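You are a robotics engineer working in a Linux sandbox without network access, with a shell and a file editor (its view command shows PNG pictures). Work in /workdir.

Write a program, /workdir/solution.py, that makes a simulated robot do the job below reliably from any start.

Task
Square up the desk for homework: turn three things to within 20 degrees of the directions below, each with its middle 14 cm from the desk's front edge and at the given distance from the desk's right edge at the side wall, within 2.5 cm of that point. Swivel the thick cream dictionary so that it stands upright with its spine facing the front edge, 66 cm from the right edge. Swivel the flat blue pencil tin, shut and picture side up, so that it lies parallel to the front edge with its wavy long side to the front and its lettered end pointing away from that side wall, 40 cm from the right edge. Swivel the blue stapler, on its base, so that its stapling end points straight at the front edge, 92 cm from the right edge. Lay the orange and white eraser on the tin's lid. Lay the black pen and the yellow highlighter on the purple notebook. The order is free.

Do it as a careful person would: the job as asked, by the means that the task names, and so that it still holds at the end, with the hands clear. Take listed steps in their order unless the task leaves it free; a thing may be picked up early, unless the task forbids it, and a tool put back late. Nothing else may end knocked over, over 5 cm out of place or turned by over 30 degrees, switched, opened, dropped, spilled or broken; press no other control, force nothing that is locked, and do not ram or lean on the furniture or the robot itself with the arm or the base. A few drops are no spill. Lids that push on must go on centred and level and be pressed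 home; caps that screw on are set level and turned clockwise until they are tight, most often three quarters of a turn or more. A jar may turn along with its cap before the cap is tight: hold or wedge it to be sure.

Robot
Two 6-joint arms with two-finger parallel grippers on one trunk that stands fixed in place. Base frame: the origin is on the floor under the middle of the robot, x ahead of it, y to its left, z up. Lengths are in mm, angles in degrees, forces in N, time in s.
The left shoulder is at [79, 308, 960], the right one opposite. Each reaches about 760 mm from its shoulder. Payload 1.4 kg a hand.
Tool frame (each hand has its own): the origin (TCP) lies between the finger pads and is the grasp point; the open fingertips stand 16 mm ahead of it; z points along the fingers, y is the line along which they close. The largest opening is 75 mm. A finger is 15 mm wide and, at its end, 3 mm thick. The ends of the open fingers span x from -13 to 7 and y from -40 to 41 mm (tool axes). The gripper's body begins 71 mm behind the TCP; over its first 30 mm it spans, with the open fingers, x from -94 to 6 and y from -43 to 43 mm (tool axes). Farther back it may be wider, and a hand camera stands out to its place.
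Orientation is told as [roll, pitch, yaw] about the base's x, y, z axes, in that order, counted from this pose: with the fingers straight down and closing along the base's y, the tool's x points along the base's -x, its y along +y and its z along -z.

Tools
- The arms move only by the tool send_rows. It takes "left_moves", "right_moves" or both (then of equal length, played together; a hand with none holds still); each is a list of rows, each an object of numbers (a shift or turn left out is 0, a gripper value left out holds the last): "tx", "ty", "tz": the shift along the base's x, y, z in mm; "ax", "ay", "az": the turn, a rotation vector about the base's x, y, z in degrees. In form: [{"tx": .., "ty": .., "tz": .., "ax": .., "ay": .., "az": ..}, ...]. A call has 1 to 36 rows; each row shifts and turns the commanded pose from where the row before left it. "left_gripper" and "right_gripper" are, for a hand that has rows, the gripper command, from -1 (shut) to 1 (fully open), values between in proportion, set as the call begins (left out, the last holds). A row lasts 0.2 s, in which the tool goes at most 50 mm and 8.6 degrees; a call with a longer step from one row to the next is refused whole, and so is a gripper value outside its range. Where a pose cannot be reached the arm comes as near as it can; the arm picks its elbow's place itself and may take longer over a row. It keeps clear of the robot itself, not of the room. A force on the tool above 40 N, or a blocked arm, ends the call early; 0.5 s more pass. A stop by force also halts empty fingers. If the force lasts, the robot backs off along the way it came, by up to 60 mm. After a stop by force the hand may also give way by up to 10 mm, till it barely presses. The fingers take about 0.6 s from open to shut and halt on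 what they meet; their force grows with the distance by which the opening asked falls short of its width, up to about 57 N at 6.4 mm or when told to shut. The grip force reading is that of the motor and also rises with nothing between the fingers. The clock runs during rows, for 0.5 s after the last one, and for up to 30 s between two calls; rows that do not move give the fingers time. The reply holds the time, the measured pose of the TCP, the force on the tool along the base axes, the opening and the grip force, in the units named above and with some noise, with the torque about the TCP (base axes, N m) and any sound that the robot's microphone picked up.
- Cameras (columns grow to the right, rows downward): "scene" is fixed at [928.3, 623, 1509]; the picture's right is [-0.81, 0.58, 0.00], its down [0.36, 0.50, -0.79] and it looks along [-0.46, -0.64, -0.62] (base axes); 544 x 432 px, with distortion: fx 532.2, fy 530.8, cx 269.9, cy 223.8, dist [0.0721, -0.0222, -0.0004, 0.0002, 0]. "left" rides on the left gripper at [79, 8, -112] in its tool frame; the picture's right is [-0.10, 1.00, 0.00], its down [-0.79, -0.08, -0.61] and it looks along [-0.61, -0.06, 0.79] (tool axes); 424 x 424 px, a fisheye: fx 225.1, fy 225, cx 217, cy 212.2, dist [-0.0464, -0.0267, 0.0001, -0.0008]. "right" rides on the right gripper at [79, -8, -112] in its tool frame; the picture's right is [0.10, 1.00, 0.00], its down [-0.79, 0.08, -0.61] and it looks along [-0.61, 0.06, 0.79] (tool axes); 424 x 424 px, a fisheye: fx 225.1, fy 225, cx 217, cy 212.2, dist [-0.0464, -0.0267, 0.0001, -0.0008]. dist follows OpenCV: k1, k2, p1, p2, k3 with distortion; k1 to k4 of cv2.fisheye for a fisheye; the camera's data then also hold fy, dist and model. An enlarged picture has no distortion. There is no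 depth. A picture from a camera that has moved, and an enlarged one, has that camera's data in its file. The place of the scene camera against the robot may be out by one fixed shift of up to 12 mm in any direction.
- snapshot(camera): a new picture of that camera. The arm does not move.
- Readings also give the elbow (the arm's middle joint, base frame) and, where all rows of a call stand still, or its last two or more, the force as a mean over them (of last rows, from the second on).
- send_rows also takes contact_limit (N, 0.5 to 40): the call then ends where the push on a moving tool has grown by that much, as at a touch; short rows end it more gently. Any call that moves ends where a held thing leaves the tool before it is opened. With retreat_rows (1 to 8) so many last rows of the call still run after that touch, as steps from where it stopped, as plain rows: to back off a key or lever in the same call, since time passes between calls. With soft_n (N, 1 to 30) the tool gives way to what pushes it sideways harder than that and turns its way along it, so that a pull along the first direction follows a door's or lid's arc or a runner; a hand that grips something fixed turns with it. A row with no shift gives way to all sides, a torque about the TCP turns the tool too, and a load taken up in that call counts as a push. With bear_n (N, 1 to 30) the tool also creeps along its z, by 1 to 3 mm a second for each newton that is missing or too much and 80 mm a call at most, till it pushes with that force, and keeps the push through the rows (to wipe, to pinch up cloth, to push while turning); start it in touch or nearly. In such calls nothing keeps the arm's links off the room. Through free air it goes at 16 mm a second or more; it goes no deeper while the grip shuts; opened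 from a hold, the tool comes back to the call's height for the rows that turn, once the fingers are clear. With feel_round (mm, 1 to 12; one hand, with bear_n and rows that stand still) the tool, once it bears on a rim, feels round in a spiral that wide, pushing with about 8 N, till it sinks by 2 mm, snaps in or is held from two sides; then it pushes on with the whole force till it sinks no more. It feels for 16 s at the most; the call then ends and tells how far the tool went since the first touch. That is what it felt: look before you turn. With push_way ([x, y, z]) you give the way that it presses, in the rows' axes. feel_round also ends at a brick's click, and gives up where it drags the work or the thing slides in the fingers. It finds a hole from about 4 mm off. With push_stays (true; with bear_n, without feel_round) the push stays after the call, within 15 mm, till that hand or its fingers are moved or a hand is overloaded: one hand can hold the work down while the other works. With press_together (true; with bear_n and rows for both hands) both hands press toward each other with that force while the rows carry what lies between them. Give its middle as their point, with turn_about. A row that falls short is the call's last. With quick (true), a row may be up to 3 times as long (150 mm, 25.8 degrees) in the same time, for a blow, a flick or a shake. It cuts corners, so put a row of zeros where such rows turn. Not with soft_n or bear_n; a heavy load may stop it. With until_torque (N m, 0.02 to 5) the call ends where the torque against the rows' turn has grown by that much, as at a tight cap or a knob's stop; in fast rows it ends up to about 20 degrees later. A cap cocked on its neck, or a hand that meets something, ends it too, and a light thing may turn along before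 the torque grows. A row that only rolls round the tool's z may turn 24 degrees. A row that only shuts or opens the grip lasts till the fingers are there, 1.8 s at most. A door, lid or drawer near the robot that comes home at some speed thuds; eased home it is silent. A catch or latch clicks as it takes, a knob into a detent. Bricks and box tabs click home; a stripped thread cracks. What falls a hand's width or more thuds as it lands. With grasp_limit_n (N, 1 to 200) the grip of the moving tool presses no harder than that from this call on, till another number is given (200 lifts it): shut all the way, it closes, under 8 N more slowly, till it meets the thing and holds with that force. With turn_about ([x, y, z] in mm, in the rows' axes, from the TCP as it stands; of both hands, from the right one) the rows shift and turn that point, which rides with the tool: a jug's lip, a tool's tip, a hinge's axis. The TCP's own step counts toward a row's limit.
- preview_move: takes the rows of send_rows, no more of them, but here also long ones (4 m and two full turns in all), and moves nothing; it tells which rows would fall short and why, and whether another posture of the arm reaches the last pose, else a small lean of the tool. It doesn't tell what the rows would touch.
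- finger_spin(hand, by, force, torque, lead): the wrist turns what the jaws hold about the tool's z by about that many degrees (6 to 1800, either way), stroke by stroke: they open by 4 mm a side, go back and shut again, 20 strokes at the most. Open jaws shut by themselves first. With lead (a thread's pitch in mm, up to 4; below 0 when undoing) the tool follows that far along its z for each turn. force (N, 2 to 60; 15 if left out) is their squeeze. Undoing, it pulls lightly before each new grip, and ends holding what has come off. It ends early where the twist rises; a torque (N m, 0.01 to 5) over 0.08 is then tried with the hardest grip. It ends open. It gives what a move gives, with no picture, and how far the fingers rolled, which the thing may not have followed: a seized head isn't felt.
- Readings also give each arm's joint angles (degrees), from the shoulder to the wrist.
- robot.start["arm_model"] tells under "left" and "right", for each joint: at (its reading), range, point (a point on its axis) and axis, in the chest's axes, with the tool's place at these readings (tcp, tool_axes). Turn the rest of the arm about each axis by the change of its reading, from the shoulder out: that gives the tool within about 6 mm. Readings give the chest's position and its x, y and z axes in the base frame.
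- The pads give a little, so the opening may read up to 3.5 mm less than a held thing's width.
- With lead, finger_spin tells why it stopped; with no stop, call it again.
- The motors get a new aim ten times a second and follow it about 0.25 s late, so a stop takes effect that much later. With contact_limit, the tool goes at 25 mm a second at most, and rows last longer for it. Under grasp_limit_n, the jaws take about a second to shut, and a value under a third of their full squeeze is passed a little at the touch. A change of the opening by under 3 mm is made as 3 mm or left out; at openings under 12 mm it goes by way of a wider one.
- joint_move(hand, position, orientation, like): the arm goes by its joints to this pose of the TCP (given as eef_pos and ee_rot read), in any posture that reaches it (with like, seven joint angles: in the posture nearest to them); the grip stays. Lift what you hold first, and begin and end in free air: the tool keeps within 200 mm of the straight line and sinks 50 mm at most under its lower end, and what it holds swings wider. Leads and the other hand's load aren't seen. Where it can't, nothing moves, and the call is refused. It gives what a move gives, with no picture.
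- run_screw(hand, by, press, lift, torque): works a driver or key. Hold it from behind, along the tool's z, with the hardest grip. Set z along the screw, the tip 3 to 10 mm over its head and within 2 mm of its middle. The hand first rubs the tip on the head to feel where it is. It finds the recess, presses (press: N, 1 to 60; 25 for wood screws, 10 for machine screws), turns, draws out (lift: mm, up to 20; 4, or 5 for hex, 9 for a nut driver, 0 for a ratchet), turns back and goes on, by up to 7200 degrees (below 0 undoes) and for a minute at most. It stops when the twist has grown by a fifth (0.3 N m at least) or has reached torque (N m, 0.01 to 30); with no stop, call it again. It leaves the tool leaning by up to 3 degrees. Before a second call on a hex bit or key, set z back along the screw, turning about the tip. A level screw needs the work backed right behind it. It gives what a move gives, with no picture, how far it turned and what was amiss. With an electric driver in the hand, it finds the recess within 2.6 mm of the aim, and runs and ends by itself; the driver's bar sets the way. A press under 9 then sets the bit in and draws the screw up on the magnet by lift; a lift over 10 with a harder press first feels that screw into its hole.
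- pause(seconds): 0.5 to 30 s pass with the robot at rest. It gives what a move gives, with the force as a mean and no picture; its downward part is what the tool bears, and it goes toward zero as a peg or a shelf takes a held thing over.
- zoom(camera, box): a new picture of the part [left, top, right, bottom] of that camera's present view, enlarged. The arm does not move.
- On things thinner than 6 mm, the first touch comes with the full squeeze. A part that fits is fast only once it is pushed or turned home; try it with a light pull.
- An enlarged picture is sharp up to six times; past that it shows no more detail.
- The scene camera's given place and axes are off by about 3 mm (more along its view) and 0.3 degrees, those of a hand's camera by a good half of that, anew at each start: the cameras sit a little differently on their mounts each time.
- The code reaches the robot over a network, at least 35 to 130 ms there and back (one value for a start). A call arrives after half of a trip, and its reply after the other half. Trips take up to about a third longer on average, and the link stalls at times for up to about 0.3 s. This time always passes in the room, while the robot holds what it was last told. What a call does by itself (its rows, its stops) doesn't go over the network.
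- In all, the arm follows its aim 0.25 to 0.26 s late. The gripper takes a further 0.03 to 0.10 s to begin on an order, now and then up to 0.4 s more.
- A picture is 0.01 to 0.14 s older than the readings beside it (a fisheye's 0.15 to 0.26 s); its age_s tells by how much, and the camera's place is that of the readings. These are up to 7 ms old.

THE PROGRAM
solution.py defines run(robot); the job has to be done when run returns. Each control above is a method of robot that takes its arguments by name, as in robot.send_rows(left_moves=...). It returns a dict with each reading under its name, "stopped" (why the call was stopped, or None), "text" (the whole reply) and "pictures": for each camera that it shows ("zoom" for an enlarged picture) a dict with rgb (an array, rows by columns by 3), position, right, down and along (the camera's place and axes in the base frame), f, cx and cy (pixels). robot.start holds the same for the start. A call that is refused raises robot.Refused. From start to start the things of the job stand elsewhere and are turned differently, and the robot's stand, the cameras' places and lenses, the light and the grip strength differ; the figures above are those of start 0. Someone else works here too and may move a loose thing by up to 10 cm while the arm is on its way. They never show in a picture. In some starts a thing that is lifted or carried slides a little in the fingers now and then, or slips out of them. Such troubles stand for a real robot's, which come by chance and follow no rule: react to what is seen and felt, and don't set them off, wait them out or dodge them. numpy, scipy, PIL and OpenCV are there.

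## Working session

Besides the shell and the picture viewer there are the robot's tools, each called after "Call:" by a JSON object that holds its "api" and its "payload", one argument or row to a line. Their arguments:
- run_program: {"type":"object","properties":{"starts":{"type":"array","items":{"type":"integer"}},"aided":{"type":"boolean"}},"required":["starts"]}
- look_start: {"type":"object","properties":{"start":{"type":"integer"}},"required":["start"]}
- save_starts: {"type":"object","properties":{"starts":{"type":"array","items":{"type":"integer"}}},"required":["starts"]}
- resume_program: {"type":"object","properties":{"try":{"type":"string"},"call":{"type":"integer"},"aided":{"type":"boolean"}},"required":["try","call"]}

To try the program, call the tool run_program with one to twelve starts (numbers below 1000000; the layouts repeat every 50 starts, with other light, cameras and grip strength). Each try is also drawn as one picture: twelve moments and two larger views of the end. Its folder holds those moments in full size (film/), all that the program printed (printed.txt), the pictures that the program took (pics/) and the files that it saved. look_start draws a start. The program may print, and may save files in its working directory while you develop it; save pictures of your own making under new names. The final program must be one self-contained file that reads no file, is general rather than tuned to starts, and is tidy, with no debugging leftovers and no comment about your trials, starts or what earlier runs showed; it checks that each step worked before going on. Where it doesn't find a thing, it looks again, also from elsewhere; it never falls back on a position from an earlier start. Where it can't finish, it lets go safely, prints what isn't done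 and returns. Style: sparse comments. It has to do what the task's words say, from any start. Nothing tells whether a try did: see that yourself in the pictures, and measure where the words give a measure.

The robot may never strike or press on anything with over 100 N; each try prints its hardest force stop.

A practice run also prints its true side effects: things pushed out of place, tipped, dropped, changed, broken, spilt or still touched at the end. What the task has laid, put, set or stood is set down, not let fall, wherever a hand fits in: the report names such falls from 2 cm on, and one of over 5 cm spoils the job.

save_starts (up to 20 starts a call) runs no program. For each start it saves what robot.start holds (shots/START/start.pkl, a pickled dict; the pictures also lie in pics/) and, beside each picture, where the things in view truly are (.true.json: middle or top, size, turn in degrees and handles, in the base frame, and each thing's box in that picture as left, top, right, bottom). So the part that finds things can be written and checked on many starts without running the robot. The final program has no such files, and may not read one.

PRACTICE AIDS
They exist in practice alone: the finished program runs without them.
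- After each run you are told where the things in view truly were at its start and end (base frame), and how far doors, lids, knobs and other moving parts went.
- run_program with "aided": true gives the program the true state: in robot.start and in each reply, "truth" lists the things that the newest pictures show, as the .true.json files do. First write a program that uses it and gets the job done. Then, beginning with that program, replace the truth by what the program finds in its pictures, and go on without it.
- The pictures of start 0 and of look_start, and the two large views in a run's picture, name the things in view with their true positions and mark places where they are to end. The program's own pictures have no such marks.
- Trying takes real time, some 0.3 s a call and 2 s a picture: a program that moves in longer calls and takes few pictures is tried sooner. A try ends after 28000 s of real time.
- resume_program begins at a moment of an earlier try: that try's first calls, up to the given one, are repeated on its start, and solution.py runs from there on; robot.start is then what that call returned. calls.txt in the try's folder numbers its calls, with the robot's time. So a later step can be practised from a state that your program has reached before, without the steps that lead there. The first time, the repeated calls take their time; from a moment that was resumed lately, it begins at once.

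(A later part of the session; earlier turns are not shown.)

```bash
cd /workdir; cat dev/p4_arm.py dev/p5_world.py
```

```text
# ---------------------------------------------------------------- arms

SIDES = {'right': 1.0, 'left': -1.0}
LIMITS = np.array([(-148, 173), (-88, 118), (26, 175), (-88, 88), (2, 178), (-118, 118)], float)
SHOULDER = np.array([60.0, -300.0, 960.0])
UPPER, FORE, WRIST, BEND = 264.0, 252.3, 74.0, np.radians(13.77)
WRIST_TO_TCP = np.array([44.3, 0.0, 166.3])
TIP = np.array([0.0, 0.0, 16.0])
PLAY = np.array([0.2, 0.62, 0.52, 0.42, 0.38, 0.33])
DROOP = np.array([0.1, 0.17, -0.08, 0.08, 0.05, 0.07])
STIFFNESS = np.array([80, 80, 80, 10, 10, 10], float)
# Balls that fill the hand: x, y, z in the tool frame and radius. Those of a finger count y from its pad.
FINGER_BALLS = np.array([(-1, 1.5, 13.5, 3.5), (-9, 3, 4, 5), (1, 3, 4, 5), (-16, 6, -9, 8), (-2, 6, -9, 8),
                         (-24, 10, -28, 13), (-6, 10, -28, 13), (-26, 14, -58, 25)])
HAND_BALLS = np.array([(-70, -25, -97, 27), (-70, 25, -97, 27), (-18, -25, -97, 27), (-18, 25, -97, 27),
                       (-44, -55, -92, 25), (-44, 55, -92, 25), (-44, 0, -135, 42), (35, 0, -125, 22),
                       (84, 0, -120, 28)])
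FINGERS = 2 * len(FINGER_BALLS)


def arm_axes(heading):
    out = np.stack([np.cos(heading), np.sin(heading), 0 * heading], -1)
    return out, np.cross(UP, out), lambda pitch: np.sin(pitch)[..., None] * out + np.cos(pitch)[..., None] * UP


def forward(hand, q):
    """Tool position and axes, and the joints from the shoulder to the wrist."""
    q, mirror = np.radians(np.moveaxis(q, -1, 0)), np.array([1, SIDES[hand], 1])
    out, across, ray = arm_axes(q[0])
    last = ray(q[1] + q[2] + q[3])
    links = [SHOULDER + 20 * out, UPPER * ray(q[1]), FORE * ray(q[1] + q[2] - BEND), WRIST * last]
    joints = np.cumsum(np.stack(links, -2), -2) * mirror
    z = np.sin(q[4])[..., None] * last + np.cos(q[4])[..., None] * across
    x = np.cross(across, last)
    x = np.cos(q[5])[..., None] * x + np.sin(q[5])[..., None] * np.cross(z, x)
    R = np.stack([x * mirror, np.cross(z * mirror, x * mirror), z * mirror], -1)
    return joints[..., 3, :] + R @ WRIST_TO_TCP, R, joints


def inverse(hand, p, R):
    """Joint angles for a tool pose; out of reach, the elbow comes out straight, beyond its limit."""
    mirror = np.array([1, SIDES[hand], 1])
    x, z, w = R[..., 0] * mirror, R[..., 2] * mirror, (p - R @ WRIST_TO_TCP) * mirror - SHOULDER
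    heading = np.arctan2(w[..., 1], w[..., 0])
    out, across, ray = arm_axes(heading)
    pitch = np.arctan2((z * out).sum(-1), z[..., 2]) % (2 * np.pi)
    normal = np.cross(across, ray(pitch))
    r, h = (w * out).sum(-1) - 20 - WRIST * np.sin(pitch), w[..., 2] - WRIST * np.cos(pitch)
    elbow = np.arccos(np.clip((r * r + h * h - UPPER ** 2 - FORE ** 2) / (2 * UPPER * FORE), -1, 1))
    lift = np.arctan2(r, h) - np.arctan2(FORE * np.sin(elbow), UPPER + FORE * np.cos(elbow))
    return np.degrees(np.stack([heading, lift, elbow + BEND, pitch - lift - elbow - BEND,
                                np.arccos(np.clip((z * across).sum(-1), -1, 1)),
                                np.arctan2((x * np.cross(z, normal)).sum(-1), (x * normal).sum(-1))], -1))


def slack(q):
    return np.minimum(q - LIMITS[:, 0], LIMITS[:, 1] - q).min(-1)


def balls(hand, q, width):
    """Centres and radii of balls that fill the fingers, the hand and the arm."""
    p, R, joints = forward(hand, q)
    own = np.concatenate([(FINGER_BALLS + [0, width / 2, 0, 0]) * [1, s, 1, 1] for s in (-1, 1)] + [HAND_BALLS])
    _, elbow, knuckle, wrist = np.moveaxis(joints, -2, 0)
    across = unit(np.cross(UP, elbow - knuckle))
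    motor = wrist + 55 * np.cross(across, wrist - knuckle) / WRIST
    arm = [(wrist, 42), (motor, 38), (knuckle, 45), (elbow, 55)]
    arm += [(knuckle + t * (elbow - knuckle), 45) for t in (0.25, 0.5, 0.75)]
    centres = np.concatenate([p[..., None, :] + own[:, :3] @ np.swapaxes(R, -1, -2),
                              np.stack([c for c, _ in arm], -2)], -2)
    return centres, np.r_[own[:, 3], [r for _, r in arm]]


class Stopped(Exception):
    pass


class Arm:
    """One arm. q are its joint readings; p and R are where the belief says that the tool truly is."""

    def __init__(self, robot, hand, belief):
        self.robot, self.hand, self.belief = robot, hand, belief
        self.read(robot.start)
        self.home, self.aim, self.sag, self.load = self.q, forward(hand, self.q)[:2], -DROOP, 0.0

    def read(self, reply):
        self.q = np.delete(np.array(reply[self.hand + '_joint angles'], float), 2)
        self.width = reply[self.hand + '_gripper_width']

    def errors(self, e=None):
        """Joint offsets, shift and turn between the readings and the truth."""
        e = self.belief[self.hand] if e is None else e
        drift = forward(self.hand, self.home + e[:6])[0] - forward(self.hand, self.home)[0]
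        return e[:6], e[6:9] + e[9:12] - drift, turn(e[12:])

    def pose(self, q=None, e=None):
        offsets, shift, twist = self.errors(e)
        p, R, _ = forward(self.hand, (self.q if q is None else q) + offsets)
        return p + shift, twist @ R

    def solve(self, p, R):
        offsets, shift, twist = self.errors()
        return inverse(self.hand, p - shift, twist.T @ R) - offsets

    def balls(self, q=None, width=None):
        offsets, shift, _ = self.errors()
        centres, radii = balls(self.hand, (self.q if q is None else q) + offsets, width or self.width)
        return centres + shift, radii

    def send(self, rows, width=None, **options):
        if width is not None:
            options[self.hand + '_gripper'] = float(np.clip(width / 37.5 - 1, -1, 1))
        for k in range(0, len(rows), 36):
            moves = [dict(zip(('tx', 'ty', 'tz', 'ax', 'ay', 'az'), map(float, row))) for row in rows[k:k + 36]]
            try:
                reply = self.robot.send_rows(**{self.hand + '_moves': moves}, **options)
            except self.robot.Refused as refusal:
                reply = {**self.robot.pause(seconds=0.5), 'stopped': str(refusal)}
            self.read(reply)
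            if reply['stopped']:
                self.aim = forward(self.hand, self.q)[:2]
                raise Stopped(reply['stopped'])

    def grip(self, width, force=200):
        self.send(np.zeros((4 if width else 7, 6)), width, grasp_limit_n=force)

    def levers(self, q):
        """The lever in metres that a weight in the hand has about each joint."""
        turned = forward(self.hand, q[..., None, :] + np.degrees(1e-3) * np.eye(6))[0]
        return turned[..., 2] - forward(self.hand, q)[0][..., 2:]

    def through(self, way, pace=32.0):
        """Evenly paced joint angles along a chain of them."""
        p, R, _ = forward(self.hand, way)
        steps = np.maximum(np.linalg.norm(np.diff(p, axis=0), axis=1), np.abs(np.diff(way, axis=0)) @ [6, 5, 4, 3, 3, 4] / 1.5)
        run = np.r_[0, np.cumsum(steps + 1e-6)]
        marks = np.linspace(0, run[-1], 2 + int(run[-1] / pace))[1:]
        return np.stack([np.interp(marks, run, joint) for joint in way.T], 1)

    def follow(self, path, width=None, free=True, load=None):
        """Go through the joint angles, aiming ahead by the joints' play and by what the load bends them."""
        way = np.clip(np.diff(np.r_[[self.q], path], axis=0) / 0.04, -1, 1)
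        loads = np.linspace(self.load, self.load if load is None else load, len(path) + 1)[1:, None]
        aims = path + PLAY * way + self.sag + np.degrees(loads * self.levers(path) / STIFFNESS)
        aims = np.clip(aims, LIMITS[:, 0], LIMITS[:, 1])
        self.load, rows = loads[-1, 0], []
        for p, R in zip(*forward(self.hand, aims)[:2]):
            step = np.r_[p - self.aim[0], turn_of(R @ self.aim[1].T)]
            n = 1 + int(max(np.linalg.norm(step[:3]) / 45, np.linalg.norm(step[3:]) / 8))
            rows += [step / n] * n
            self.aim = p, R
        self.send(rows + [np.zeros(6)], width)
        if free:
            self.sag = self.sag + 0.6 * np.abs(way[-1]) * np.clip(path[-1] - self.q, -1, 1)

    def bear(self, load):
        """Take up that many newtons of a held thing's weight, on the spot."""
        if load != self.load:
            self.follow(np.tile(self.q, (6, 1)), free=False, load=load)

    def settle(self, p, R, within=1.2):
        for _ in range(3):
            now, axes = self.pose()
            if np.linalg.norm(now - p) < within and np.linalg.norm(turn_of(axes @ R.T)) < within:
                break
            self.follow(self.solve(p, R)[None])

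    def line(self, p, R, pace=15.0, free=True):
        now, axes = self.pose()
        spin = turn_of(R @ axes.T)
        n = 1 + int(max(np.linalg.norm(p - now), 4 * np.linalg.norm(spin)) / pace)
        t = np.arange(1, n + 1)[:, None] / n
        self.follow(self.solve(now + t * (p - now), np.array([turn(v) for v in t * spin]) @ axes), free=free)


# ---------------------------------------------------------------- what is known

THINGS = ('book', 'notebook', 'tin', 'stapler', 'highlighter', 'eraser', 'pen')
SWIVEL = {'tin': (140, 400, -90), 'book': (140, 660, 0), 'stapler': (140, 920, 0)}
LAY = {'highlighter': 'notebook', 'pen': 'notebook', 'eraser': 'tin'}
STRIP = (340, 1250)
WOBBLE = np.array([1.5, 1.5, 1.5, 0.35, 0.35, 0.35])


class Belief:
    """A Kalman filter over the scene camera's error, each arm's errors and the poses of the desk and the things."""

    def __init__(self):
        arm = [1, 1, 1, 3.5, 3.5, 3.5, 7, 7, 7, *WOBBLE]
        blocks = {'scene': [7, 7, 7, 0.3, 0.3, 0.3], 'left': arm, 'right': arm, 'desk': [1, 1, 1]}
        blocks.update((name, [1, 1, 1]) for name in THINGS)
        ends = np.cumsum([len(b) for b in blocks.values()])
        self.index = {name: np.arange(end - len(b), end) for (name, b), end in zip(blocks.items(), ends)}
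        self.x, self.P = np.zeros(ends[-1]), np.diag(np.concatenate(list(blocks.values())) ** 2.0)
        self.level, self.sure, self.held = {}, {}, None

    def __getitem__(self, name):
        return self.x[self.index[name]]

    def put(self, name, pose, z, spread=(12, 12, 8)):
        i = self.index[name]
        self.P[i], self.P[:, i] = 0, 0
        self.x[i], self.P[i, i], self.level[name] = pose, np.square(spread), z

    def loosen(self, name, spread):
        i = self.index[name]
        self.P[i, i] += np.square(spread)

    def wobble(self, hand, keep):
        i = self.index[hand][-6:]
        self.x[i] *= keep
        self.P[i] *= keep
        self.P[:, i] *= keep
        self.P[i, i] += (1 - keep ** 2) * WOBBLE ** 2

    def update(self, H, change, covariance):
        before = H @ self.P @ H.T
        K = np.linalg.solve(before, H @ self.P).T
        self.x += K @ change
        self.P -= K @ (before - covariance) @ K.T
        self.P = (self.P + self.P.T) / 2

    def marks(self):
        return [Mark(name, self[name], z) for name, z in self.level.items()]

    def place(self, name):
        return np.r_[self[name], self.level[name]]

    def riders(self, name):
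        return [other for other in LAY if self.level.get(other) and self.base_of(other) == name]

    def move(self, name, place):
        """Put the thing, with whatever lies on it, at that place."""
        for rider in self.riders(name):
            swivel = place[2] - self[name][2]
            self.x[self.index[rider]] = place[:3] + about_z(swivel) @ (self[rider] - self[name])
        self.x[self.index[name]], self.level[name] = place[:3], place[3]

    def doubtful(self):
        return [name for name in self.level if self.sure.get(name, 9) < 2 and SHAPES[name].ends == 360]

    def on_desk(self, x, y, yaw=0.0):
        desk = self['desk']
        return desk + about_z(desk[2]) @ [x, y, yaw]

    def base_of(self, name, pose=None):
        """The thing that a small thing lies on, if any."""
        middle = placed(np.zeros(3), self[name] if pose is None else pose)
        return next((m.name for m in self.marks() if name in LAY and m.name in LAY.values() and m.covers(middle)), None)


class Eyes:
    def __init__(self, robot, belief, arms):
        self.robot, self.belief, self.arms = robot, belief, arms
        self.pictures = robot.start['pictures']
        self.gain = {camera: white_balance(self.pictures[camera]['rgb']) for camera in ('scene', *arms)}
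        self.last, self.mount = {hand: arm.q for hand, arm in arms.items()}, {}
        self.rng, self.seam = np.random.default_rng(0), None
        for hand, arm in arms.items():
            view, (p, R) = View(self.pictures[hand], self.gain[hand]), arm.pose()
            self.mount[hand] = (p - view.pos) @ view.R, view.R.T @ R

    def open(self, camera, picture):
        """The picture's view from where the belief has its camera, and how that place depends on the belief."""
        arm = self.arms.get(camera)
        view = View(picture, self.gain[camera], self.mount.get(camera), arm.width if arm else 0)
        pos, R = view.pos, view.R

        def place(e):
            if not arm:
                return pos + e[:3], turn(e[3:]) @ R
            p, axes = arm.pose(e=e)
            axes = axes @ view.tool[1].T
            return p - axes @ view.tool[0], axes

        if arm:
            self.belief.wobble(camera, 0.9 * np.exp(-np.linalg.norm(arm.q - self.last[camera]) / 40))
            self.last[camera] = arm.q
        others = [np.column_stack(a.balls()) + [0, 0, 0, 12] for a in self.arms.values() if a is not arm]
        view.screens = np.concatenate(others)
        e = self.belief[camera]
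        view.camera, view.guess = camera, place(e)
        view.pos, view.R = view.guess
        view.slope = np.array([np.r_[p - view.pos, turn_of(axes @ view.R.T)] * 100
                               for p, axes in map(place, e + 0.01 * np.eye(len(e)))]).T
        return view

    def align(self, view, start=None, skip=()):
        """Fit the view to the things that it should show; from many starts while its camera's place is vague."""
        belief = self.belief
        everything = belief.marks()
        view.pos, view.R = view.guess
        for m in everything:
            m.measure(view, everything, 4)
        skip = {belief.held, *skip, 'desk' if view.tool else None}
        names = [m.name for m in everything if m.count >= 6 and m.name not in skip]
        rest = [m for m in everything if m.name not in names]
        H = np.zeros((6 + 3 * len(names), len(belief.x)))
        H[:6, belief.index[view.camera]] = view.slope
        for k, name in enumerate(names):
            H[6 + 3 * k + np.arange(3), belief.index[name]] = 1
        prior = H @ belief.P @ H.T
        vague = start is None and np.trace(prior[3:6, 3:6]) > 3
        starts = [np.zeros(6) if start is None else start]
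        if vague:
            starts += list(self.rng.multivariate_normal(starts[0], prior[:6, :6], 24))
        results = []
        for x in starts:
            view.pos, view.R = view.guess
            marks = [Mark(name, belief[name], belief.level[name]) for name in names]
            x = np.r_[x, np.zeros(3 * len(names))] if start is not None else prior[:, :6] @ np.linalg.solve(prior[:6, :6], x)
            x, covariance = fit(view, marks, prior, (20, 14, 8, 5) if vague else (10, 6, 4), rest, x)
            score = sum(np.sqrt(m.count) * m.support ** 2 for m in marks) - 0.1 * x @ np.linalg.solve(prior, x)
            results.append((score, marks, (H, x, covariance), (view.pos, view.R)))
        _, marks, outcome, (view.pos, view.R) = max(results, key=lambda r: r[0])
        return marks, outcome

    def study(self, view, fresh=()):
        """Learn from a view; search it for things that are unknown, not where they were or named as fresh.
        Returns the things that it shows and those that it should show but does not."""
        belief = self.belief
        for name in belief.level:
            belief.loosen(name, (0.4, 0.4, 0.05 if name == 'desk' else 0.2))
        for name in fresh:
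            belief.loosen(name, (1.5, 1.5, 1) if view.tool else (5, 5, 3))
        marks, outcome = self.align(view)
        tracked, weak = {m.name: m for m in marks}, {m.name for m in marks if m.support < 0.55}
        if weak:
            marks, outcome = self.align(view, skip=weak)
        gone = {m.name for m in tracked.values() if m.support < 0.4 and m.count >= 20 and m.seen > 0.45}
        found = {name for name in THINGS if name != belief.held and (name in {*fresh, *gone} or name not in belief.level)
                 and self.search(view, name, tracked.get(name))}
        if found:
            marks, outcome = self.align(view, outcome[1][:6], weak - found)
        belief.update(*outcome)
        self.place_corner()
        gone -= {'desk', *found}
        for name in () if view.tool else gone:
            del belief.level[name]
        return [m.name for m in marks if m.support > 0.6], gone

    def search(self, view, name, tracked):
        """Whether the view shows the thing elsewhere than tracked has it; the belief then takes that place."""
        belief, shape = self.belief, SHAPES[name]
        x, y, yaw = belief[name]
        hint = (yaw, belief.sure[name]) if name in belief.sure else (SWIVEL.get(name, [0] * 3)[2], 0.3)
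        front, right, _ = belief['desk']
        area = front - 30, front + STRIP[0] + 30, right - 10, right + STRIP[1]
        if name in belief.level:
            area = np.clip([x - 220, x + 220, y - 220, y + 220], [area[0]] * 2 + [area[2]] * 2, np.inf)
        others = [m for m in belief.marks() if m.name != name]
        bases = [None] + [m for m in others if name in belief.sure and m.name in (LAY.get(name), belief.base_of(name))]
        found = [match for base in bases for match in spot(view, name, area, base, others, hint)]
        if not found:
            return False
        mark, sure = max(found, key=lambda match: match[0].worth())
        if tracked and tracked.worth() > 0.85 * mark.worth():
            apart = np.linalg.norm(placed(shape.middle, mark.pose) - placed(shape.middle, tracked.pose))
            if apart > 15 or abs(wrap(mark.pose[2] - yaw, 180)) > 12 or mark.worth() < 0.85 * tracked.worth():
                return False
            belief.sure[name] = sure
            if abs(wrap(mark.pose[2] - yaw, shape.ends)) < 90:
                return False
        belief.put(name, mark.pose, mark.z)
        belief.sure[name] = sure
        for other in others:
            if name not in LAY and other.name in LAY and not other.z and mark.covers(placed(np.zeros(3), other.pose)):
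                del belief.level[other.name]
        return True

    def look(self, hand, fresh=()):
        """Look with the hand; the scene camera is asked about whatever the hand's camera misses."""
        seen, gone = self.study(self.open(hand, self.robot.snapshot(camera=hand)['pictures'][hand]), fresh)
        for name in THINGS:
            if name in self.belief.level and name not in seen and name in {*gone, *fresh}:
                seen += self.inspect(name)
        return seen

    def zoom(self, points):
        """An enlarged scene picture that holds the given points."""
        whole = self.open('scene', self.pictures['scene'])
        uv = whole.project(points).clip(0, whole.size)
        half = np.clip(np.max(np.ptp(uv, axis=0) / whole.size) / 2, 0.09, 0.5) * whole.size
        middle = np.clip((uv.min(0) + uv.max(0)) / 2, half, whole.size - half)
        frame = np.r_[np.ceil(middle - half), np.floor(middle + half)]
        return self.robot.zoom(camera='scene', box=frame.tolist())['pictures']['zoom']

    def inspect(self, name):
        picture = self.zoom(placed(box(-170, 170, -170, 170, 0, SHAPES[name].size[2]), self.belief[name]))
        return self.study(self.open('scene', picture), [name])[0]

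    def scan(self, fresh=()):
        for y in range(0, STRIP[1] - 200, 270):
            picture = self.zoom(placed(box(-20, STRIP[0], y - 30, y + 380, 0, 60), self.belief['desk']))
            self.study(self.open('scene', picture), [*fresh, *self.belief.doubtful()])

    def place_corner(self):
        """Slide the desk's corner along the front edge to where the scene camera saw the wall."""
        belief, view = self.belief, self.open('scene', self.pictures['scene'])
        ray = view.R @ self.seam
        point = view.pos + ray * (DESK_Z - view.pos[2]) / ray[2]
        belief.x[belief.index['desk']] = belief.on_desk(0, relative(point, belief['desk'])[1])

    def survey(self):
        belief = self.belief
        whole = self.open('scene', self.pictures['scene'])
        front, seams = front_edge([whole]), []
        for y in (-550, -750, -350):
            picture = self.zoom(placed(box(0, 340, y - 130, y + 130, 0, 0), front))
            seams.append(wall_line(self.open('scene', picture), front))
            if seams[-1][0] > 0.7:
                break
        _, corner = max(seams, key=lambda seam: seam[0])
        self.seam = (placed(np.array([170.0, 0, 0]), corner) - whole.pos) @ whole.R
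        belief.put('desk', corner, 0, (30, 1, 2))
        self.study(whole)
        self.scan()
        views = [self.open(hand, self.pictures[hand]) for hand in self.arms]
        views = [view for view in views if len(self.study(view, belief.doubtful())[0]) > 1]
        front = front_edge([self.open('scene', self.pictures['scene']), *views])
        if abs(relative(placed(np.zeros(3), front), belief['desk'])[0]) > 12:
            belief.put('desk', front, 0, (6, 1, 0.5))
            self.place_corner()
            self.scan()
```

```bash
cd /workdir; cat dev/p6_plan.py
```

```text
# ---------------------------------------------------------------- planning
# A place is x, y, yaw and the height above the desk; a grasp is the tool's pose in the thing's frame.

# Where the fingertips may go (along, across and up the thing; the first is best), by how much their closing
# may swivel it, their opening and force, and how high the thing is carried. What is not lifted slides,
# with so many newtons of its weight taken off the desk.
Grip = namedtuple('Grip', 'along across height skew opening force lift relief', defaults=(0, 0))
GRIPS = {
    'pen': Grip((0,), (0, -3, 3), (0,), (0,), 27, 20, 16),
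    'highlighter': Grip((5,), (0, -4, 4), (0,), (0,), 36, 20, 16),
    'eraser': Grip((-3,), (0, -4, 4), (0,), (0,), 41, 15, 16),
    'tin': Grip((-60, 25, 70), (2,), (5,), (0,), 75, 25),
    'stapler': Grip((20, -10, -35, 50), (0,), (4,), (0, -12, 12, -22, 22), 75, 25),
    'book': Grip((0, -12, 12, -24, 24), (0,), (175, 150), (0,), 75, 200, relief=5.5),
}
CLEAR = 12
Plan = namedtuple('Plan', 'name arm grasp skew route cost')


def grid(*axes):
    return np.stack(np.meshgrid(*axes, indexing='ij'), -1).reshape(-1, len(axes)).astype(float)


def raised(places, by):
    return places + np.multiply.outer(by, [0, 0, 0, 1])


def depth(name, grasp):
    """How far the fingertips reach below the thing's top."""
    return SHAPES[name].size[2] - (grasp[0] + grasp[1] @ TIP)[..., 2]


def spread(points, places):
    """Points of a thing's own frame at each of the places."""
    at = np.stack([places[..., 0], places[..., 1], DESK_Z + places[..., 3]], -1)
    return points @ np.swapaxes(about_z(places[..., 2]), -1, -2) + at[..., None, :]


def tool_at(grasp, places):
    return spread(grasp[0][..., None, :], places)[..., 0, :], about_z(places[..., 2]) @ grasp[1]


def skewed(name, grasp, skew, place):
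    """The thing's place once fingers that stand askew to it have closed."""
    z = grasp[1][..., 2]
    pivot = grasp[0] + grasp[1] @ TIP + z * (depth(name, grasp) / 2 / np.minimum(z[..., 2], -0.5))[..., None]
    moved = ((about_z(place[2]) - about_z(place[2] + skew)) @ pivot[..., None])[..., 0]
    return place + np.stack([moved[..., 0], moved[..., 1], skew, 0 * skew], -1)


def hover(arm, p, R):
    """A pose to look from: higher than this one and nearer to the shoulder."""
    return p + 45 * UP + 30 * unit((SHOULDER * [1, SIDES[arm.hand], 1] - p) * [1, 1, 0]), R


def grasps(name):
    """Tool positions and axes, skews and costs."""
    grip, book = GRIPS[name], name == 'book'
    options = grid(grip.along, grip.across, grip.height, grip.skew, (0, 180), np.arange(-10, 86 if book else 46, 5))
    flip, lean = options[:, 4:].T
    R = about_z(flip) @ np.array([turn([0, -a, 0]) for a in lean]) @ DOWN
    cost = np.abs(options - options[0])[:, :4] @ [0.06 if book else 0.006, 0.3, 0.02, 0.15]
    return options[:, :3] - R @ TIP, R, options[:, 3], cost + ((lean - 15) / (45 if book else 25)) ** 2


def footprint(name):
    x, y, _ = SHAPES[name].body[-1]
    points = grid(np.linspace(-x, x, int(x / 5) + 2), np.linspace(-y, y, int(y / 5) + 2), [1])
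    if name == 'tin':
        points = points[[cv2.pointPolygonTest(np.float32(TIN_LID), tuple(p[:2]), True) > -4 for p in points]]
    return points


def gaps(points, boxes):
    best = np.full(points.shape[:-1], 500.0)
    for pose, z, corners in boxes:
        local = relative(points, pose, z)
        best = np.minimum(best, np.linalg.norm(local - np.clip(local, corners[0], corners[-1]), axis=-1))
    return best


class Planner:
    def __init__(self, belief, arms):
        self.belief, self.arms = belief, arms

    def boxes(self, names):
        return [(self.belief[name], self.belief.level[name], SHAPES[name].body) for name in names]

    def obstacles(self, without=()):
        desk = self.belief['desk']
        wall, back = box(-2000, 2000, -500, 0, -800, 2000), box(STRIP[0] + 10, 900, 0, 1400, 0, 120)
        trunk = box(-50, 150, -400, 400, 0, 120)
        return self.boxes(name for name in THINGS if name in self.belief.level and name not in without) + [
            (desk, 0, wall), (desk, 0, back), (np.zeros(3), 0, trunk)]

    def room(self, arm, q, width, touching=()):
        """What clearance the arm has to spare. Its fingers may touch the named things and the desk."""
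        centres, radii = arm.balls(q, width)
        gap = gaps(centres, self.obstacles(touching))
        near = self.boxes(touching) + [(self.belief['desk'], 0, box(0, 900, 0, 1400, -40, 0))]
        first = FINGERS if touching else 0
        gap[..., first:] = np.minimum(gap[..., first:], gaps(centres[..., first:, :], near))
        other = next(a for a in self.arms.values() if a is not arm)
        rest, sizes = other.balls(other.home, 75)
        for centre, size in zip(rest[sizes > 25], sizes[sizes > 25]):
            gap = np.minimum(gap, np.linalg.norm(centres - centre, axis=-1) - size - 15)
        return (gap - radii - np.where(np.arange(len(radii)) < FINGERS, 2, 7)).min(-1)

    def strain(self, arm, name, p, R, touching):
        """What it costs to have the tool there, infinite where the arm cannot, and the joint angles."""
        q = arm.solve(p, R)
        free = slack(q)
        cost, ok = np.full(free.shape, np.inf), free > 4
        room = self.room(arm, q[ok], GRIPS[name].opening, touching)
        cost[ok] = np.where(room > 0, 3 * ramp(-free[ok], -24, -4) ** 2 + 4 * ramp(-room, -22, 0) ** 2, np.inf)
        return cost, q

    def visits(self, arm, name, grasp, places, base):
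        """Strain for each grasp at each place, with the way down to it."""
        grasp, touching = (grasp[0][:, None], grasp[1][:, None]), self.touching(name, base)
        p, R = tool_at(grasp, places)
        cost, q = self.strain(arm, name, p, R, touching)
        ok = np.isfinite(cost)
        above = (p + (depth(name, grasp)[..., None] + CLEAR) * UP)[ok], R[ok]
        cost[ok] += 0.2 * sum(self.strain(arm, name, *pose, touching)[0] for pose in (above, hover(arm, *above)))
        return cost, q

    def touching(self, name, base):
        return {name, *self.belief.riders(name), base or name}

    def clear(self, name, places):
        return gaps(spread(footprint(name), places), self.obstacles([name, *self.belief.riders(name)])).min(-1)

    def goals(self, name, within):
        """The places where the thing may end, and their costs."""
        belief = self.belief
        if name in SWIVEL:
            off = grid(*[np.arange(-18, 19, 6)] * 2, (0, -7, 7), [0])
            off = off[np.hypot(off[:, 0], off[:, 1]) <= within]
            places, cost = np.r_[belief.on_desk(*SWIVEL[name]), 0] + off, 2 * ((off / 7) ** 2).sum(1)
            gap = self.clear(name, places)
            return places[gap > 4], (cost + 3 * ramp(-gap, -12, -4))[gap > 4]
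        base, lane = SHAPES[LAY[name]], 25 if LAY[name] == 'notebook' else 0
        along, side, yaw = grid((0, -20, 20, -40, 40), np.unique([-lane, lane, -1.7 * lane, 1.7 * lane]), np.arange(0, 360, 15)).T
        local = np.c_[(about_z(yaw) @ np.c_[along, side, 0 * side][..., None])[:, :2, 0], yaw, 0 * yaw + base.size[2]]
        margin = (base.body[-1, :2] - np.abs(spread(SHAPES[name].body, local)[..., :2])).min((1, 2))
        cost = 3 * ramp(-margin, -22, 0) + (along / 30) ** 2 + (np.abs(side) - lane) / 15 + np.sin(np.radians(2 * yaw)) ** 2 / 2
        pose = belief[LAY[name]]
        places = np.c_[placed(local[:, :3] * [1, 1, 0], pose)[:, :2], yaw + pose[2], local[:, 3]]
        others = self.obstacles([name, LAY[name]])
        ok = (margin > -6) & (gaps(spread(footprint(name), places), others).min(-1) > 12)
        return places[ok], cost[ok]

    def stops(self, name):
        """Free places on the desk near the thing."""
        start = self.belief.place(name) * [1, 1, 1, 0]
        off = grid(*[np.arange(-160, 161, 40)] * 2, (0, -25, 25, -50, 50, -90, 90), [0])
        places = start + off
        inside = relative(spread(SHAPES[name].body, places), self.belief['desk'])[..., 0].min(-1) > 10
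        ok = inside & (self.clear(name, places) > 20) & (np.abs(off).sum(1) > 0)
        return places[ok], np.linalg.norm(off, axis=1)[ok] / 60

    def route(self, arm, name, grasp, start, goal, base):
        """Places through which the thing can go, close to the desk, or None."""
        goal = np.r_[goal[:2], start[2] + wrap(goal[2] - start[2]), goal[3]]
        touching = self.touching(name, base) | self.touching(name, self.belief.base_of(name))
        need = min(6.0, self.clear(name, np.array([start, goal]) * [1, 1, 1, 0] + [0, 0, 0, max(start[3], goal[3])]).min() - 1)
        lift, t = GRIPS[name].lift, np.linspace(0, 1, 25)[:, None]
        floor = max(self.belief.level[name], goal[3])
        bends = grid(*[np.arange(-120, 121, 40)] * 2, np.array([0, -0.5, 0.5]) * (goal[2] - start[2]), [0])
        bends = bends[np.argsort(np.linalg.norm(bends, axis=1), kind='stable')]
        for batch in np.split(bends, [1, 20, 70]):
            for height in [floor + lift] + [SHAPES['tin'].size[2] + lift] * (name in LAY):
                routes = start + t * (goal - start) + np.sin(np.pi * t) * batch[:, None]
                routes[..., 3] = height
                on_desk = relative(spread(np.zeros((1, 3)), routes), self.belief['desk'])[..., 0, 0]
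                routes = routes[(on_desk.min(1) > min(30, on_desk[0, 0] - 1)) & (self.clear(name, routes).min(1) > need)]
                cost, q = self.strain(arm, name, *tool_at(grasp, routes), touching)
                ok = np.isfinite(cost).all(1) & (np.abs(np.diff(q, axis=1)).max((1, 2), initial=0) < 40)
                if ok.any():
                    return np.r_[[start], routes[np.argmax(ok)], [goal]]
        return None

    def plans(self, name, places, costs, base=None, held=None):
        """Ways to bring the thing to one of the places with one grasp, the best first."""
        place, options = self.belief.place(name), []
        for arm in [held.arm] if held else self.arms.values():
            if held:
                (p, R), skew, cost, first = (a[None] for a in held.grasp), np.zeros(1), np.zeros(1), arm.q[None, None]
            else:
                p, R, skew, cost = grasps(name)
                starts = skewed(name, (p, R), skew, place)
                extra, first = self.visits(arm, name, (p, R), starts[:, None], self.belief.base_of(name))
                ok = np.isfinite(extra[:, 0]) & ((skew == 0) | (self.clear(name, starts) > 10))
                p, R, skew, cost, first = (a[ok] for a in (p, R, skew, cost + extra[:, 0], first))
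            extra, last = self.visits(arm, name, (p, R), places, base)
            travel = np.abs(last - first).max(-1, initial=0)
            total = np.where(travel < 170, cost[:, None] + costs + extra + travel / 90, np.inf)
            best = [np.unravel_index(i, total.shape) for i in np.argsort(total, None)[:400]]
            options += [(total[g, k], arm, (p[g], R[g]), skew[g], k) for g, k in best if np.isfinite(total[g, k])]
        tried = []
        for cost, arm, grasp, skew, k in sorted(options, key=lambda option: option[0]):
            key = np.r_[places[k], grasp[0], 100 * grasp[1][:, 0], 100 * SIDES[arm.hand]]
            if len(tried) < 12 and all(np.abs(key - old).max() > 24 for old in tried):
                tried.append(key)
                start = skewed(name, grasp, skew, place)
                route = self.route(arm, name, grasp, start, places[k], base)
                lookout = arm.solve(*hover(arm, *tool_at(grasp, raised(start, depth(name, grasp) + CLEAR))))
                if route is not None and (held or self.way(arm, arm.home, lookout, 75) is not None):
                    yield Plan(name, arm, grasp, skew, route, cost)

    def direct(self, name, within=9, held=None):
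        return next(self.plans(name, *self.goals(name, within), LAY.get(name), held), None)

    def halfway(self, name, within=9):
        """A move to a place from which a second grasp can finish the job."""
        goals, costs = self.goals(name, within)
        places, way = self.stops(name)
        onward = np.full(len(places), np.inf)
        p, R, skew, cost = grasps(name)
        for arm in self.arms.values():
            end = cost + (self.visits(arm, name, (p, R), goals, LAY.get(name))[0] + costs).min(1, initial=np.inf)
            ok = np.isfinite(end) & (skew == 0)
            extra = self.visits(arm, name, (p[ok], R[ok]), places, None)[0]
            onward = np.minimum(onward, (end[ok, None] + extra).min(0, initial=np.inf))
        ok = np.isfinite(onward)
        return next((plan for plan in self.plans(name, places[ok], (way + onward)[ok])
                     if self.supposing(name, plan.route[-1], name, within)), None)

    def supposing(self, name, place, job, within=18):
        """Whether the job could be done with the named thing at that place, or gone."""
        belief = self.belief
        x, level = belief.x.copy(), dict(belief.level)
        belief.move(name, place)
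        try:
            return self.direct(job, within) is not None
        finally:
            belief.x, belief.level = x, level

    def make_room(self, job, names):
        """A move of one of the named things that frees the way for the job."""
        for name in names:
            if name not in (job, LAY.get(job)) and self.supposing(name, np.array([-2000.0, 0, 0, 0]), job):
                places, cost = self.stops(name)
                ends = [self.belief[job]] + ([self.belief.on_desk(*SWIVEL[job])] if job in SWIVEL else [])
                gap = gaps(spread(footprint(name), places), [(pose, 0, SHAPES[job].body) for pose in ends]).min(-1)
                for plan in self.plans(name, places, cost + 10 * ramp(-gap, -110, -20)):
                    if self.supposing(name, plan.route[-1], job):
                        return plan
        return None

    def way(self, arm, start, goal, width):
        """Joint angles that take the empty hand from start to goal through free air, or None."""
        nodes = [start, goal, arm.home]
        for p, R in (arm.pose(start), arm.pose(goal)):
            inward = unit((SHOULDER * [1, SIDES[arm.hand], 1] - p) * [1, 1, 0])
            lifted = np.array([p + up * UP + back * inward for up, back in grid((50, 130, 220, 300), (0, 80, 170))])
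            q = arm.solve(lifted, np.broadcast_to(R, (len(lifted), 3, 3)))
            nodes += list(q[slack(q) > 4])
        nodes, t = np.array(nodes), np.linspace(0, 1, 24)[:, None]
        need = min(3.0, self.room(arm, nodes[:2], width).min() - 3)
        for count in (2, len(nodes)):
            i, j = np.triu_indices(count, 1)
            room = self.room(arm, nodes[i, None] + t * (nodes[j] - nodes[i])[:, None], width)
            crowding = ramp(-room, -30, 0).mean(1)
            length = (np.abs(nodes[j] - nodes[i]) @ [3, 3, 3, 1, 1, 0.5] + 10) * (1 + 6 * crowding)
            graph = np.zeros((count, count))
            graph[i, j] = np.where(room.min(1) > need, length, 0)
            _, before = shortest_path(graph, directed=False, indices=1, return_predecessors=True)
            if before[0] >= 0 and (count > 2 or room.min() > min(20.0, room[0, 0] - 2, room[0, -1] - 2)):
                visited = [0]
                while visited[-1] != 1:
                    visited.append(before[visited[-1]])
                return nodes[visited]
        return None
```

```bash
cd /workdir; cat dev/p7_work.py; cat dev/devtail.py; cat dev/ed.py; cat dev/brief.sh; cat dev/score.py; cat dev/rp.py
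```

```text
# ---------------------------------------------------------------- doing the job

ORDER = ('highlighter', 'pen', 'tin', 'eraser', 'book', 'stapler')


class Worker:
    def __init__(self, robot):
        self.belief = Belief()
        self.arms = {hand: Arm(robot, hand, self.belief) for hand in SIDES}
        self.eyes = Eyes(robot, self.belief, self.arms)
        self.planner = Planner(self.belief, self.arms)
        self.moves, self.tries = dict.fromkeys(THINGS, 0), dict.fromkeys(THINGS, 0)

    def travel(self, arm, goal, width=None):
        way = self.planner.way(arm, arm.q, goal, max(width or 0, arm.width))
        if way is None:
            raise Stopped('no free way')
        arm.follow(arm.through(way), width)

    def rest(self, but=None):
        for arm in self.arms.values():
            if arm is not but and np.abs(arm.q - arm.home).max() > 3:
                self.travel(arm, arm.home)

    def unchanged(self, places, name):
        """Whether everything is still about where a plan for the named thing assumed it."""
        for other, place in places.items():
            if other not in self.belief.level:
                return False
            off = self.belief.place(other) - place
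            size = max(np.hypot(*off[:2]), abs(wrap(off[2], 360 if other == name else 180)))
            if size > (12 if other == name else 20) + 2 * self.tries[name]:
                return False
        return True

    def approach(self, plan):
        """Bring the open fingers round the thing, looking on the way. False if the plan no longer holds."""
        name, arm, grip, belief = plan.name, plan.arm, GRIPS[plan.name], self.belief
        places = {other: belief.place(other) for other in THINGS if other in belief.level}
        top = depth(name, plan.grasp)

        def tool(lift):
            return tool_at(plan.grasp, raised(skewed(name, plan.grasp, plan.skew, belief.place(name)), lift))

        def confirmed():
            if name not in self.eyes.look(arm.hand, [name]):
                belief.level.pop(name, None)
            elif SHAPES[name].ends == 180:
                belief.x[belief.index[name][2]] = places[name][2] + wrap(belief[name][2] - places[name][2], 180)
            return self.unchanged(places, name)

        self.rest(but=arm)
        self.travel(arm, arm.solve(*hover(arm, *tool(top + CLEAR))), grip.opening)
        if not confirmed():
            return False
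        arm.line(*tool(top + CLEAR))
        if not confirmed():
            return False
        arm.settle(*tool(top + CLEAR))
        for lift in (top - 12, 0) if name in SWIVEL else (-5,):
            p, R = tool(lift)
            arm.line(p, R, 8, free=False)
            if arm.pose()[0][2] - p[2] > (7 if name in SWIVEL else 12):
                raise Stopped('the fingers landed on something')
        self.eyes.look(arm.hand)
        return self.unchanged(places, name)

    def held_place(self, plan):
        p, R = plan.arm.pose()
        axes = R @ plan.grasp[1].T
        at = p - axes @ plan.grasp[0]
        return np.array([at[0], at[1], np.degrees(np.arctan2(axes[1, 0], axes[0, 0])), 0.0])

    def carry(self, plan):
        """Take the held thing along its route, up to where it is to be lowered."""
        arm, lift, route = plan.arm, GRIPS[plan.name].lift, plan.route[1:-1]
        way = np.r_[[arm.q], arm.solve(*tool_at(plan.grasp, route))]
        if lift:
            arm.follow(arm.through(way[:2], 10), free=False)
        arm.follow(arm.through(way[1:], 16 if lift else 9), free=False)
        aim = route[-1]
        for _ in range(0 if lift else 3):
            short = route[-1] - self.held_place(plan)
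            short[2] = wrap(short[2])
            if not 3 < np.abs(short).max() < 30:
                break
            aim = aim + 0.9 * short
            arm.line(*tool_at(plan.grasp, aim), 3, free=False)

    def shift(self, plan):
        name, arm, grip, belief = plan.name, plan.arm, GRIPS[plan.name], self.belief
        arm.grip(0, grip.force)
        width = arm.width
        if not 0.55 * SHAPES[name].size[1] < width < SHAPES[name].size[1] + 6:
            raise Stopped('the fingers did not close on it')
        belief.held = name
        belief.move(name, skewed(name, plan.grasp, plan.skew, belief.place(name)))
        base = belief.base_of(name, plan.route[-1, :3])
        route = self.planner.route(arm, name, plan.grasp, belief.place(name), plan.route[-1], base)
        plan = plan if route is None else plan._replace(route=route)
        arm.bear(grip.relief)
        for _ in range(3):
            try:
                self.carry(plan)
            finally:
                belief.move(name, self.held_place(plan))
            if arm.width < width - 5:
                raise Stopped('it slipped out')
            if not base:
                return
            target = {base: belief.place(base)}
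            self.eyes.look(arm.hand, [base])
            if base not in belief.level:
                self.eyes.scan()
            if base not in belief.level or self.unchanged(target, name):
                return
            plan = self.planner.direct(name, held=plan)
            if plan is None:
                return

    def let_go(self, plan):
        """Set down what the hand holds, open it, lift it clear and look at the result."""
        name, arm, grip, belief = plan.name, plan.arm, GRIPS[plan.name], self.belief
        if belief.held:
            place = self.held_place(plan)
            base = belief.base_of(name, place[:3])
            place[3] = SHAPES[base].size[2] if base else 0
            belief.move(name, place)
            for moved in (name, *belief.riders(name)):
                belief.put(moved, belief[moved], belief.level[moved], (5, 5, 4))
            with suppress(Stopped):
                arm.bear(0)
                if grip.lift and arm.width > 0.4 * SHAPES[name].size[1]:
                    arm.line(*tool_at(plan.grasp, raised(place, -4)), 5, free=False)
        belief.held, arm.load = None, 0.0
        for _ in range(2):
            with suppress(Stopped):
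                if arm.width < grip.opening - 4:
                    arm.grip(grip.opening)
        p, R = arm.pose()
        clear = DESK_Z + belief.level.get(name, 0) + SHAPES[name].size[2] + CLEAR - (R @ TIP)[2]
        if p[2] < clear + 20:
            p[2] = max(p[2], clear)
            arm.line(p, R, 10)
            q = arm.solve(*hover(arm, p, R))
            if slack(q) > 2 and self.planner.room(arm, q, arm.width) > 0:
                arm.line(*hover(arm, p, R), 20)
            self.eyes.look(arm.hand, [name])

    def miss(self, name):
        """How far a thing is from where the task wants it, as a share of what the task allows."""
        belief = self.belief
        if name not in belief.level or LAY.get(name, name) not in belief.level:
            return np.inf
        if name in LAY:
            base = SHAPES[LAY[name]]
            off = np.abs(relative(placed(np.zeros(3), belief[name]), belief[LAY[name]])[:2])
            return (off / (base.body[-1, :2] - 8)).max() if belief.level[name] else np.inf
        off = belief[name] - belief.on_desk(*SWIVEL[name])
        return max(np.hypot(*off[:2]) / 25, abs(wrap(off[2])) / 20)

    def undone(self):
        return [name for name in ORDER
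                if self.miss(name) > (0.85 if name in LAY else min(0.4 + 0.12 * self.moves[name], 0.9))]

    def choose(self):
        known = [name for name in ORDER if name in self.belief.level and LAY.get(name, name) in self.belief.level]
        jobs = sorted((name for name in self.undone() if name in known and self.tries[name] < 9),
                      key=lambda name: self.tries[name] // 3)
        movable = jobs + [name for name in known if name not in jobs]
        planner, awkward = self.planner, []
        for plan in filter(None, map(planner.direct, jobs)):
            if plan.cost < 6:
                return plan
            awkward.append(plan)
        others = chain(map(planner.halfway, jobs), (planner.direct(name, 18) for name in jobs),
                       (planner.halfway(name, 18) for name in jobs), (planner.make_room(name, movable) for name in jobs))
        return min(awkward, key=lambda plan: plan.cost) if awkward else next(filter(None, others), None)

    def find(self):
        """Look for things whose place is unknown: with the scene camera, then from above the front edge."""
        def lost():
            return any(name not in self.belief.level for name in THINGS)

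        if lost():
            self.rest()
            self.eyes.scan()
        for hand, y in (('right', 480), ('right', 220), ('left', 700), ('left', 1000)):
            arm = self.arms[hand]
            q = arm.solve(np.r_[self.belief.on_desk(20, y)[:2], 1050], DOWN)
            if lost() and slack(q) > 4 and self.planner.room(arm, q, 75) > 10:
                self.rest(but=arm)
                self.travel(arm, q, 75)
                self.eyes.look(hand)

    def step(self):
        """Do one move. False if a fresh look at the whole desk leaves none to do."""
        self.find()
        plan = self.choose()
        if plan is None:
            self.rest()
            self.eyes.scan(ORDER)
            self.find()
            plan = self.choose()
        if plan is None:
            return False
        self.tries[plan.name] += 1
        try:
            if self.approach(plan):
                self.shift(plan)
                self.moves[plan.name] += 1
        finally:
            self.let_go(plan)
        return True

    def run(self):
        self.eyes.survey()
        for _ in range(40):
            try:
                if not self.step():
                    break
            except Stopped as trouble:
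                print('Interrupted:', trouble)
        with suppress(Stopped):
            self.rest()
        left = [name for name in ORDER if self.miss(name) > 1]
        print('Not done: ' + ', '.join(left) if left else 'Done.')


def run(robot):
    Worker(robot).run()


# ---- development only
import pickle, time, traceback
np.set_printoptions(suppress=True, linewidth=200, precision=1)
_N={'book':'book','blue pencil tin':'tin','stapler':'stapler','eraser':'eraser','pen':'pen','highlighter':'highlighter','notebook':'notebook'}
class Spy:
    def __init__(s, robot):
        s.r, s.start, s.Refused, s.log, s.truth = robot, robot.start, robot.Refused, [('start', {}, robot.start)], {}
        s.note(robot.start)
    def note(s, r):
        for t in r.get('truth') or []:
            if t['name'] in _N:
                n=_N[t['name']]; v=np.array([*t['centre'],t['yaw']+(90 if n in('book','notebook') else 0)],float)
                if n in s.truth and (np.abs(v-s.truth[n])[:3].max()>1.5): T('      TRUTH',n,s.truth[n],'->',v)
                s.truth[n]=v
    def __getattr__(s, name):
        def call(**kw):
            r = getattr(s.r, name)(**kw); s.log.append((name, kw, r)); s.note(r)
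            if r.get('stopped'): T('   STOPPED', r['stopped'])
            for line in r.get('text','').split('\n'):
                if 'sound' in line or 'heard' in line: T('   ', line[:150])
            return r
        return call
_trace=None; _spy=None; _views=[]
def T(*a): print(len(_spy.log)-1 if _spy else 0, *a, file=_trace, flush=True)
def _wrap(cls, name, before=None, after=None):
    f=getattr(cls,name)
    def g(self,*a,**k):
        if before: before(self,*a,**k)
        r=f(self,*a,**k)
        if after: after(self,r,*a,**k)
        return r
    setattr(cls,name,g)
def _plan(w,p):
    if p is None: T('PLAN none', w.undone()); return
    T('PLAN',p.name,p.arm.hand,'lean',round(np.degrees(np.arccos(-p.grasp[1][2,2]))),'tip',p.grasp[0]+p.grasp[1]@TIP,'skew',p.skew,'cost',round(p.cost,1),p.route[0],'->',p.route[-1])
def _study(e,r,view,fresh=()):
    if r[1]: T('  GONE',r[1])
    b=e.belief; M=b.marks()
    for m in M: m.measure(view,M,4)
    T('  look',view.camera,' '.join(f'{m.name[:3]}{"*"*(m.name in fresh)}:{m.support:.2f}/{m.count}' for m in M if m.count>=6),'LOST '+str([n for n in THINGS if n not in b.level]) if len(b.level)<8 else '',
      *[b.place(n) for n in fresh[:1] if n in b.level], 'dz %.1f'%(e.arms[view.camera].pose()[0][2]-DESK_Z) if view.tool else '')
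    _views.append((len(_spy.log)-1,view.camera,view.pos,view.R,{n:b.place(n) for n in b.level},b.held,b.x.copy(),b.P.astype(np.float32),dict(b.sure),list(fresh)))
def _follow(a,r,path,*x,**k):
    d=forward(a.hand,a.q)[0]-forward(a.hand,path[-1])[0]; rep=_spy.log[-1][2]
    T('    move',a.hand[0],len(path),'err',d,'dq',a.q-path[-1],'F',np.array(rep[a.hand+'_force']).round(),'w',a.width,'load %.1f'%a.load if a.load else '')
_wrap(Worker,'choose',after=_plan); _wrap(Eyes,'study',after=_study); _wrap(Arm,'follow',after=_follow)
_wrap(Arm,'grip',after=lambda a,r,*x,**k: T('    grip',x,a.width,_spy.log[-1][2][a.hand+'_finger_force']))
_run = run; _print = print
def run(robot):
    global _trace,_spy
    _trace=open('trace.txt','w'); _spy = Spy(robot); t = time.process_time()
    try: _run(_spy)
    except Exception: T(traceback.format_exc()); raise
    finally:
        print('calls', len(_spy.log), 'pics', sum(n in ('zoom', 'snapshot') for n, _, _ in _spy.log), 'cpu', round(time.process_time() - t))
        pickle.dump((_spy.log,_views), open('log.pkl', 'wb'))
def sub(f,a,b):
    s=open(f).read(); assert s.count(a)==1,(f,a,s.count(a)); open(f,'w').write(s.replace(a,b))
def between(f,a,b,new):
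    s=open(f).read(); i=s.index(a); j=s.index(b,i) if b else len(s); open(f,'w').write(s[:i]+new+s[j:])
#!/bin/sh
# plans, grips, stops, losses and truth changes outside of holds
for d in "$@"; do echo "== $d"; awk '
/ grip \(0/ {hold=1} / grip \([1-9]/ {hold=0}
/PLAN|STOPPED|GONE|LOST|Traceback|Error|sound|heard/ {print; next}
/TRUTH/ {if(!hold) print; next}
/ grip \(0/ {print}' $d/trace.txt | sed 's/  */ /g; s/ skew 0.0//; s/\. / /g; s/\.\]/]/g' | cut -c1-170; done
# end errors of aided runs against the true goals
import pickle,sys,numpy as np
from data import NAMES
for d in sys.argv[1:]:
    log,_=pickle.load(open(d+'/log.pkl','rb')); T={}
    for n,kw,r in log:
        for t in r.get('truth') or []: T[t['name']]=t
    if not T: continue
    f,w=np.array(T['desk front strip']['top'][:2])-[135,690]; out=[]
    for n,y,a in (('book',660,-90),('blue pencil tin',400,-90),('stapler',920,0)):
        t=T[n]; out.append('%s %+d %+d %+d°'%(NAMES[n][:4],t['centre'][0]-f-140,t['centre'][1]-w-y,(t['yaw']-a+180)%360-180))
    for n,b in (('pen','notebook'),('highlighter','notebook'),('eraser','blue pencil tin')):
        v=np.array(T[n]['centre'][:2])-T[b]['centre'][:2]; a=np.radians(T[b]['yaw']); 
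        out.append('%s %+d %+d z%d'%(n[:3],v@[np.cos(a),np.sin(a)],v@[-np.sin(a),np.cos(a)],T[n]['centre'][2]-780))
    print(d.split('/')[-1],' | '.join(out),'| calls',len(log))
from vis import *
import sys
class R0:
    def __init__(s,st): s.start=st
def state(run,call):
    """worker with the belief as it was before the picture of this call, and that picture's view"""
    log,views=pickle.load(open(run+'/log.pkl','rb'))
    w=Worker(R0(log[0][2])); b=w.belief
    v=[v for v in views if v[0]<call][-1]
    b.x=v[6].copy(); b.level={n:p[3] for n,p in v[4].items()}; b.held=v[5]
    if len(v)>7: b.P=v[7].astype(float); b.sure=dict(v[8])
    else:
        b.P=b.P*0.05; b.sure={n:3 for n in b.level}
    wv=w.eyes.open('scene',w.eyes.pictures['scene']); w.eyes.seam=(placed(np.array([170.0,0,0]),b['desk'])-wv.pos)@wv.R
    for n,kw,r in log[:call+1]:
        for a in w.arms.values():
            if a.hand+'_joint angles' in r: a.read(r)
    n,kw,r=log[call]; view=None
    if n in('zoom','snapshot'): view=w.eyes.open(kw['camera'],r['pictures']['zoom' if n=='zoom' else kw['camera']])
    return w,view,log,views
def after(run,call,k=2):
    """the picture of this call with the marks as they were believed after it"""
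    w,view,log,views=state(run,call); v=[v for v in views if v[0]==call][-1]; view.pos,view.R=v[2],v[3]
    return draw(view,[Mark(n,p[:3],p[3]) for n,p in v[4].items()],k)
if __name__=='__main__':
    calls=[int(a) for a in sys.argv[2:]]
    cv2.imwrite('../v/m.png',tile([after(sys.argv[1],c,2 if len(calls)<3 else 1) for c in calls],min(3,len(calls))))
```

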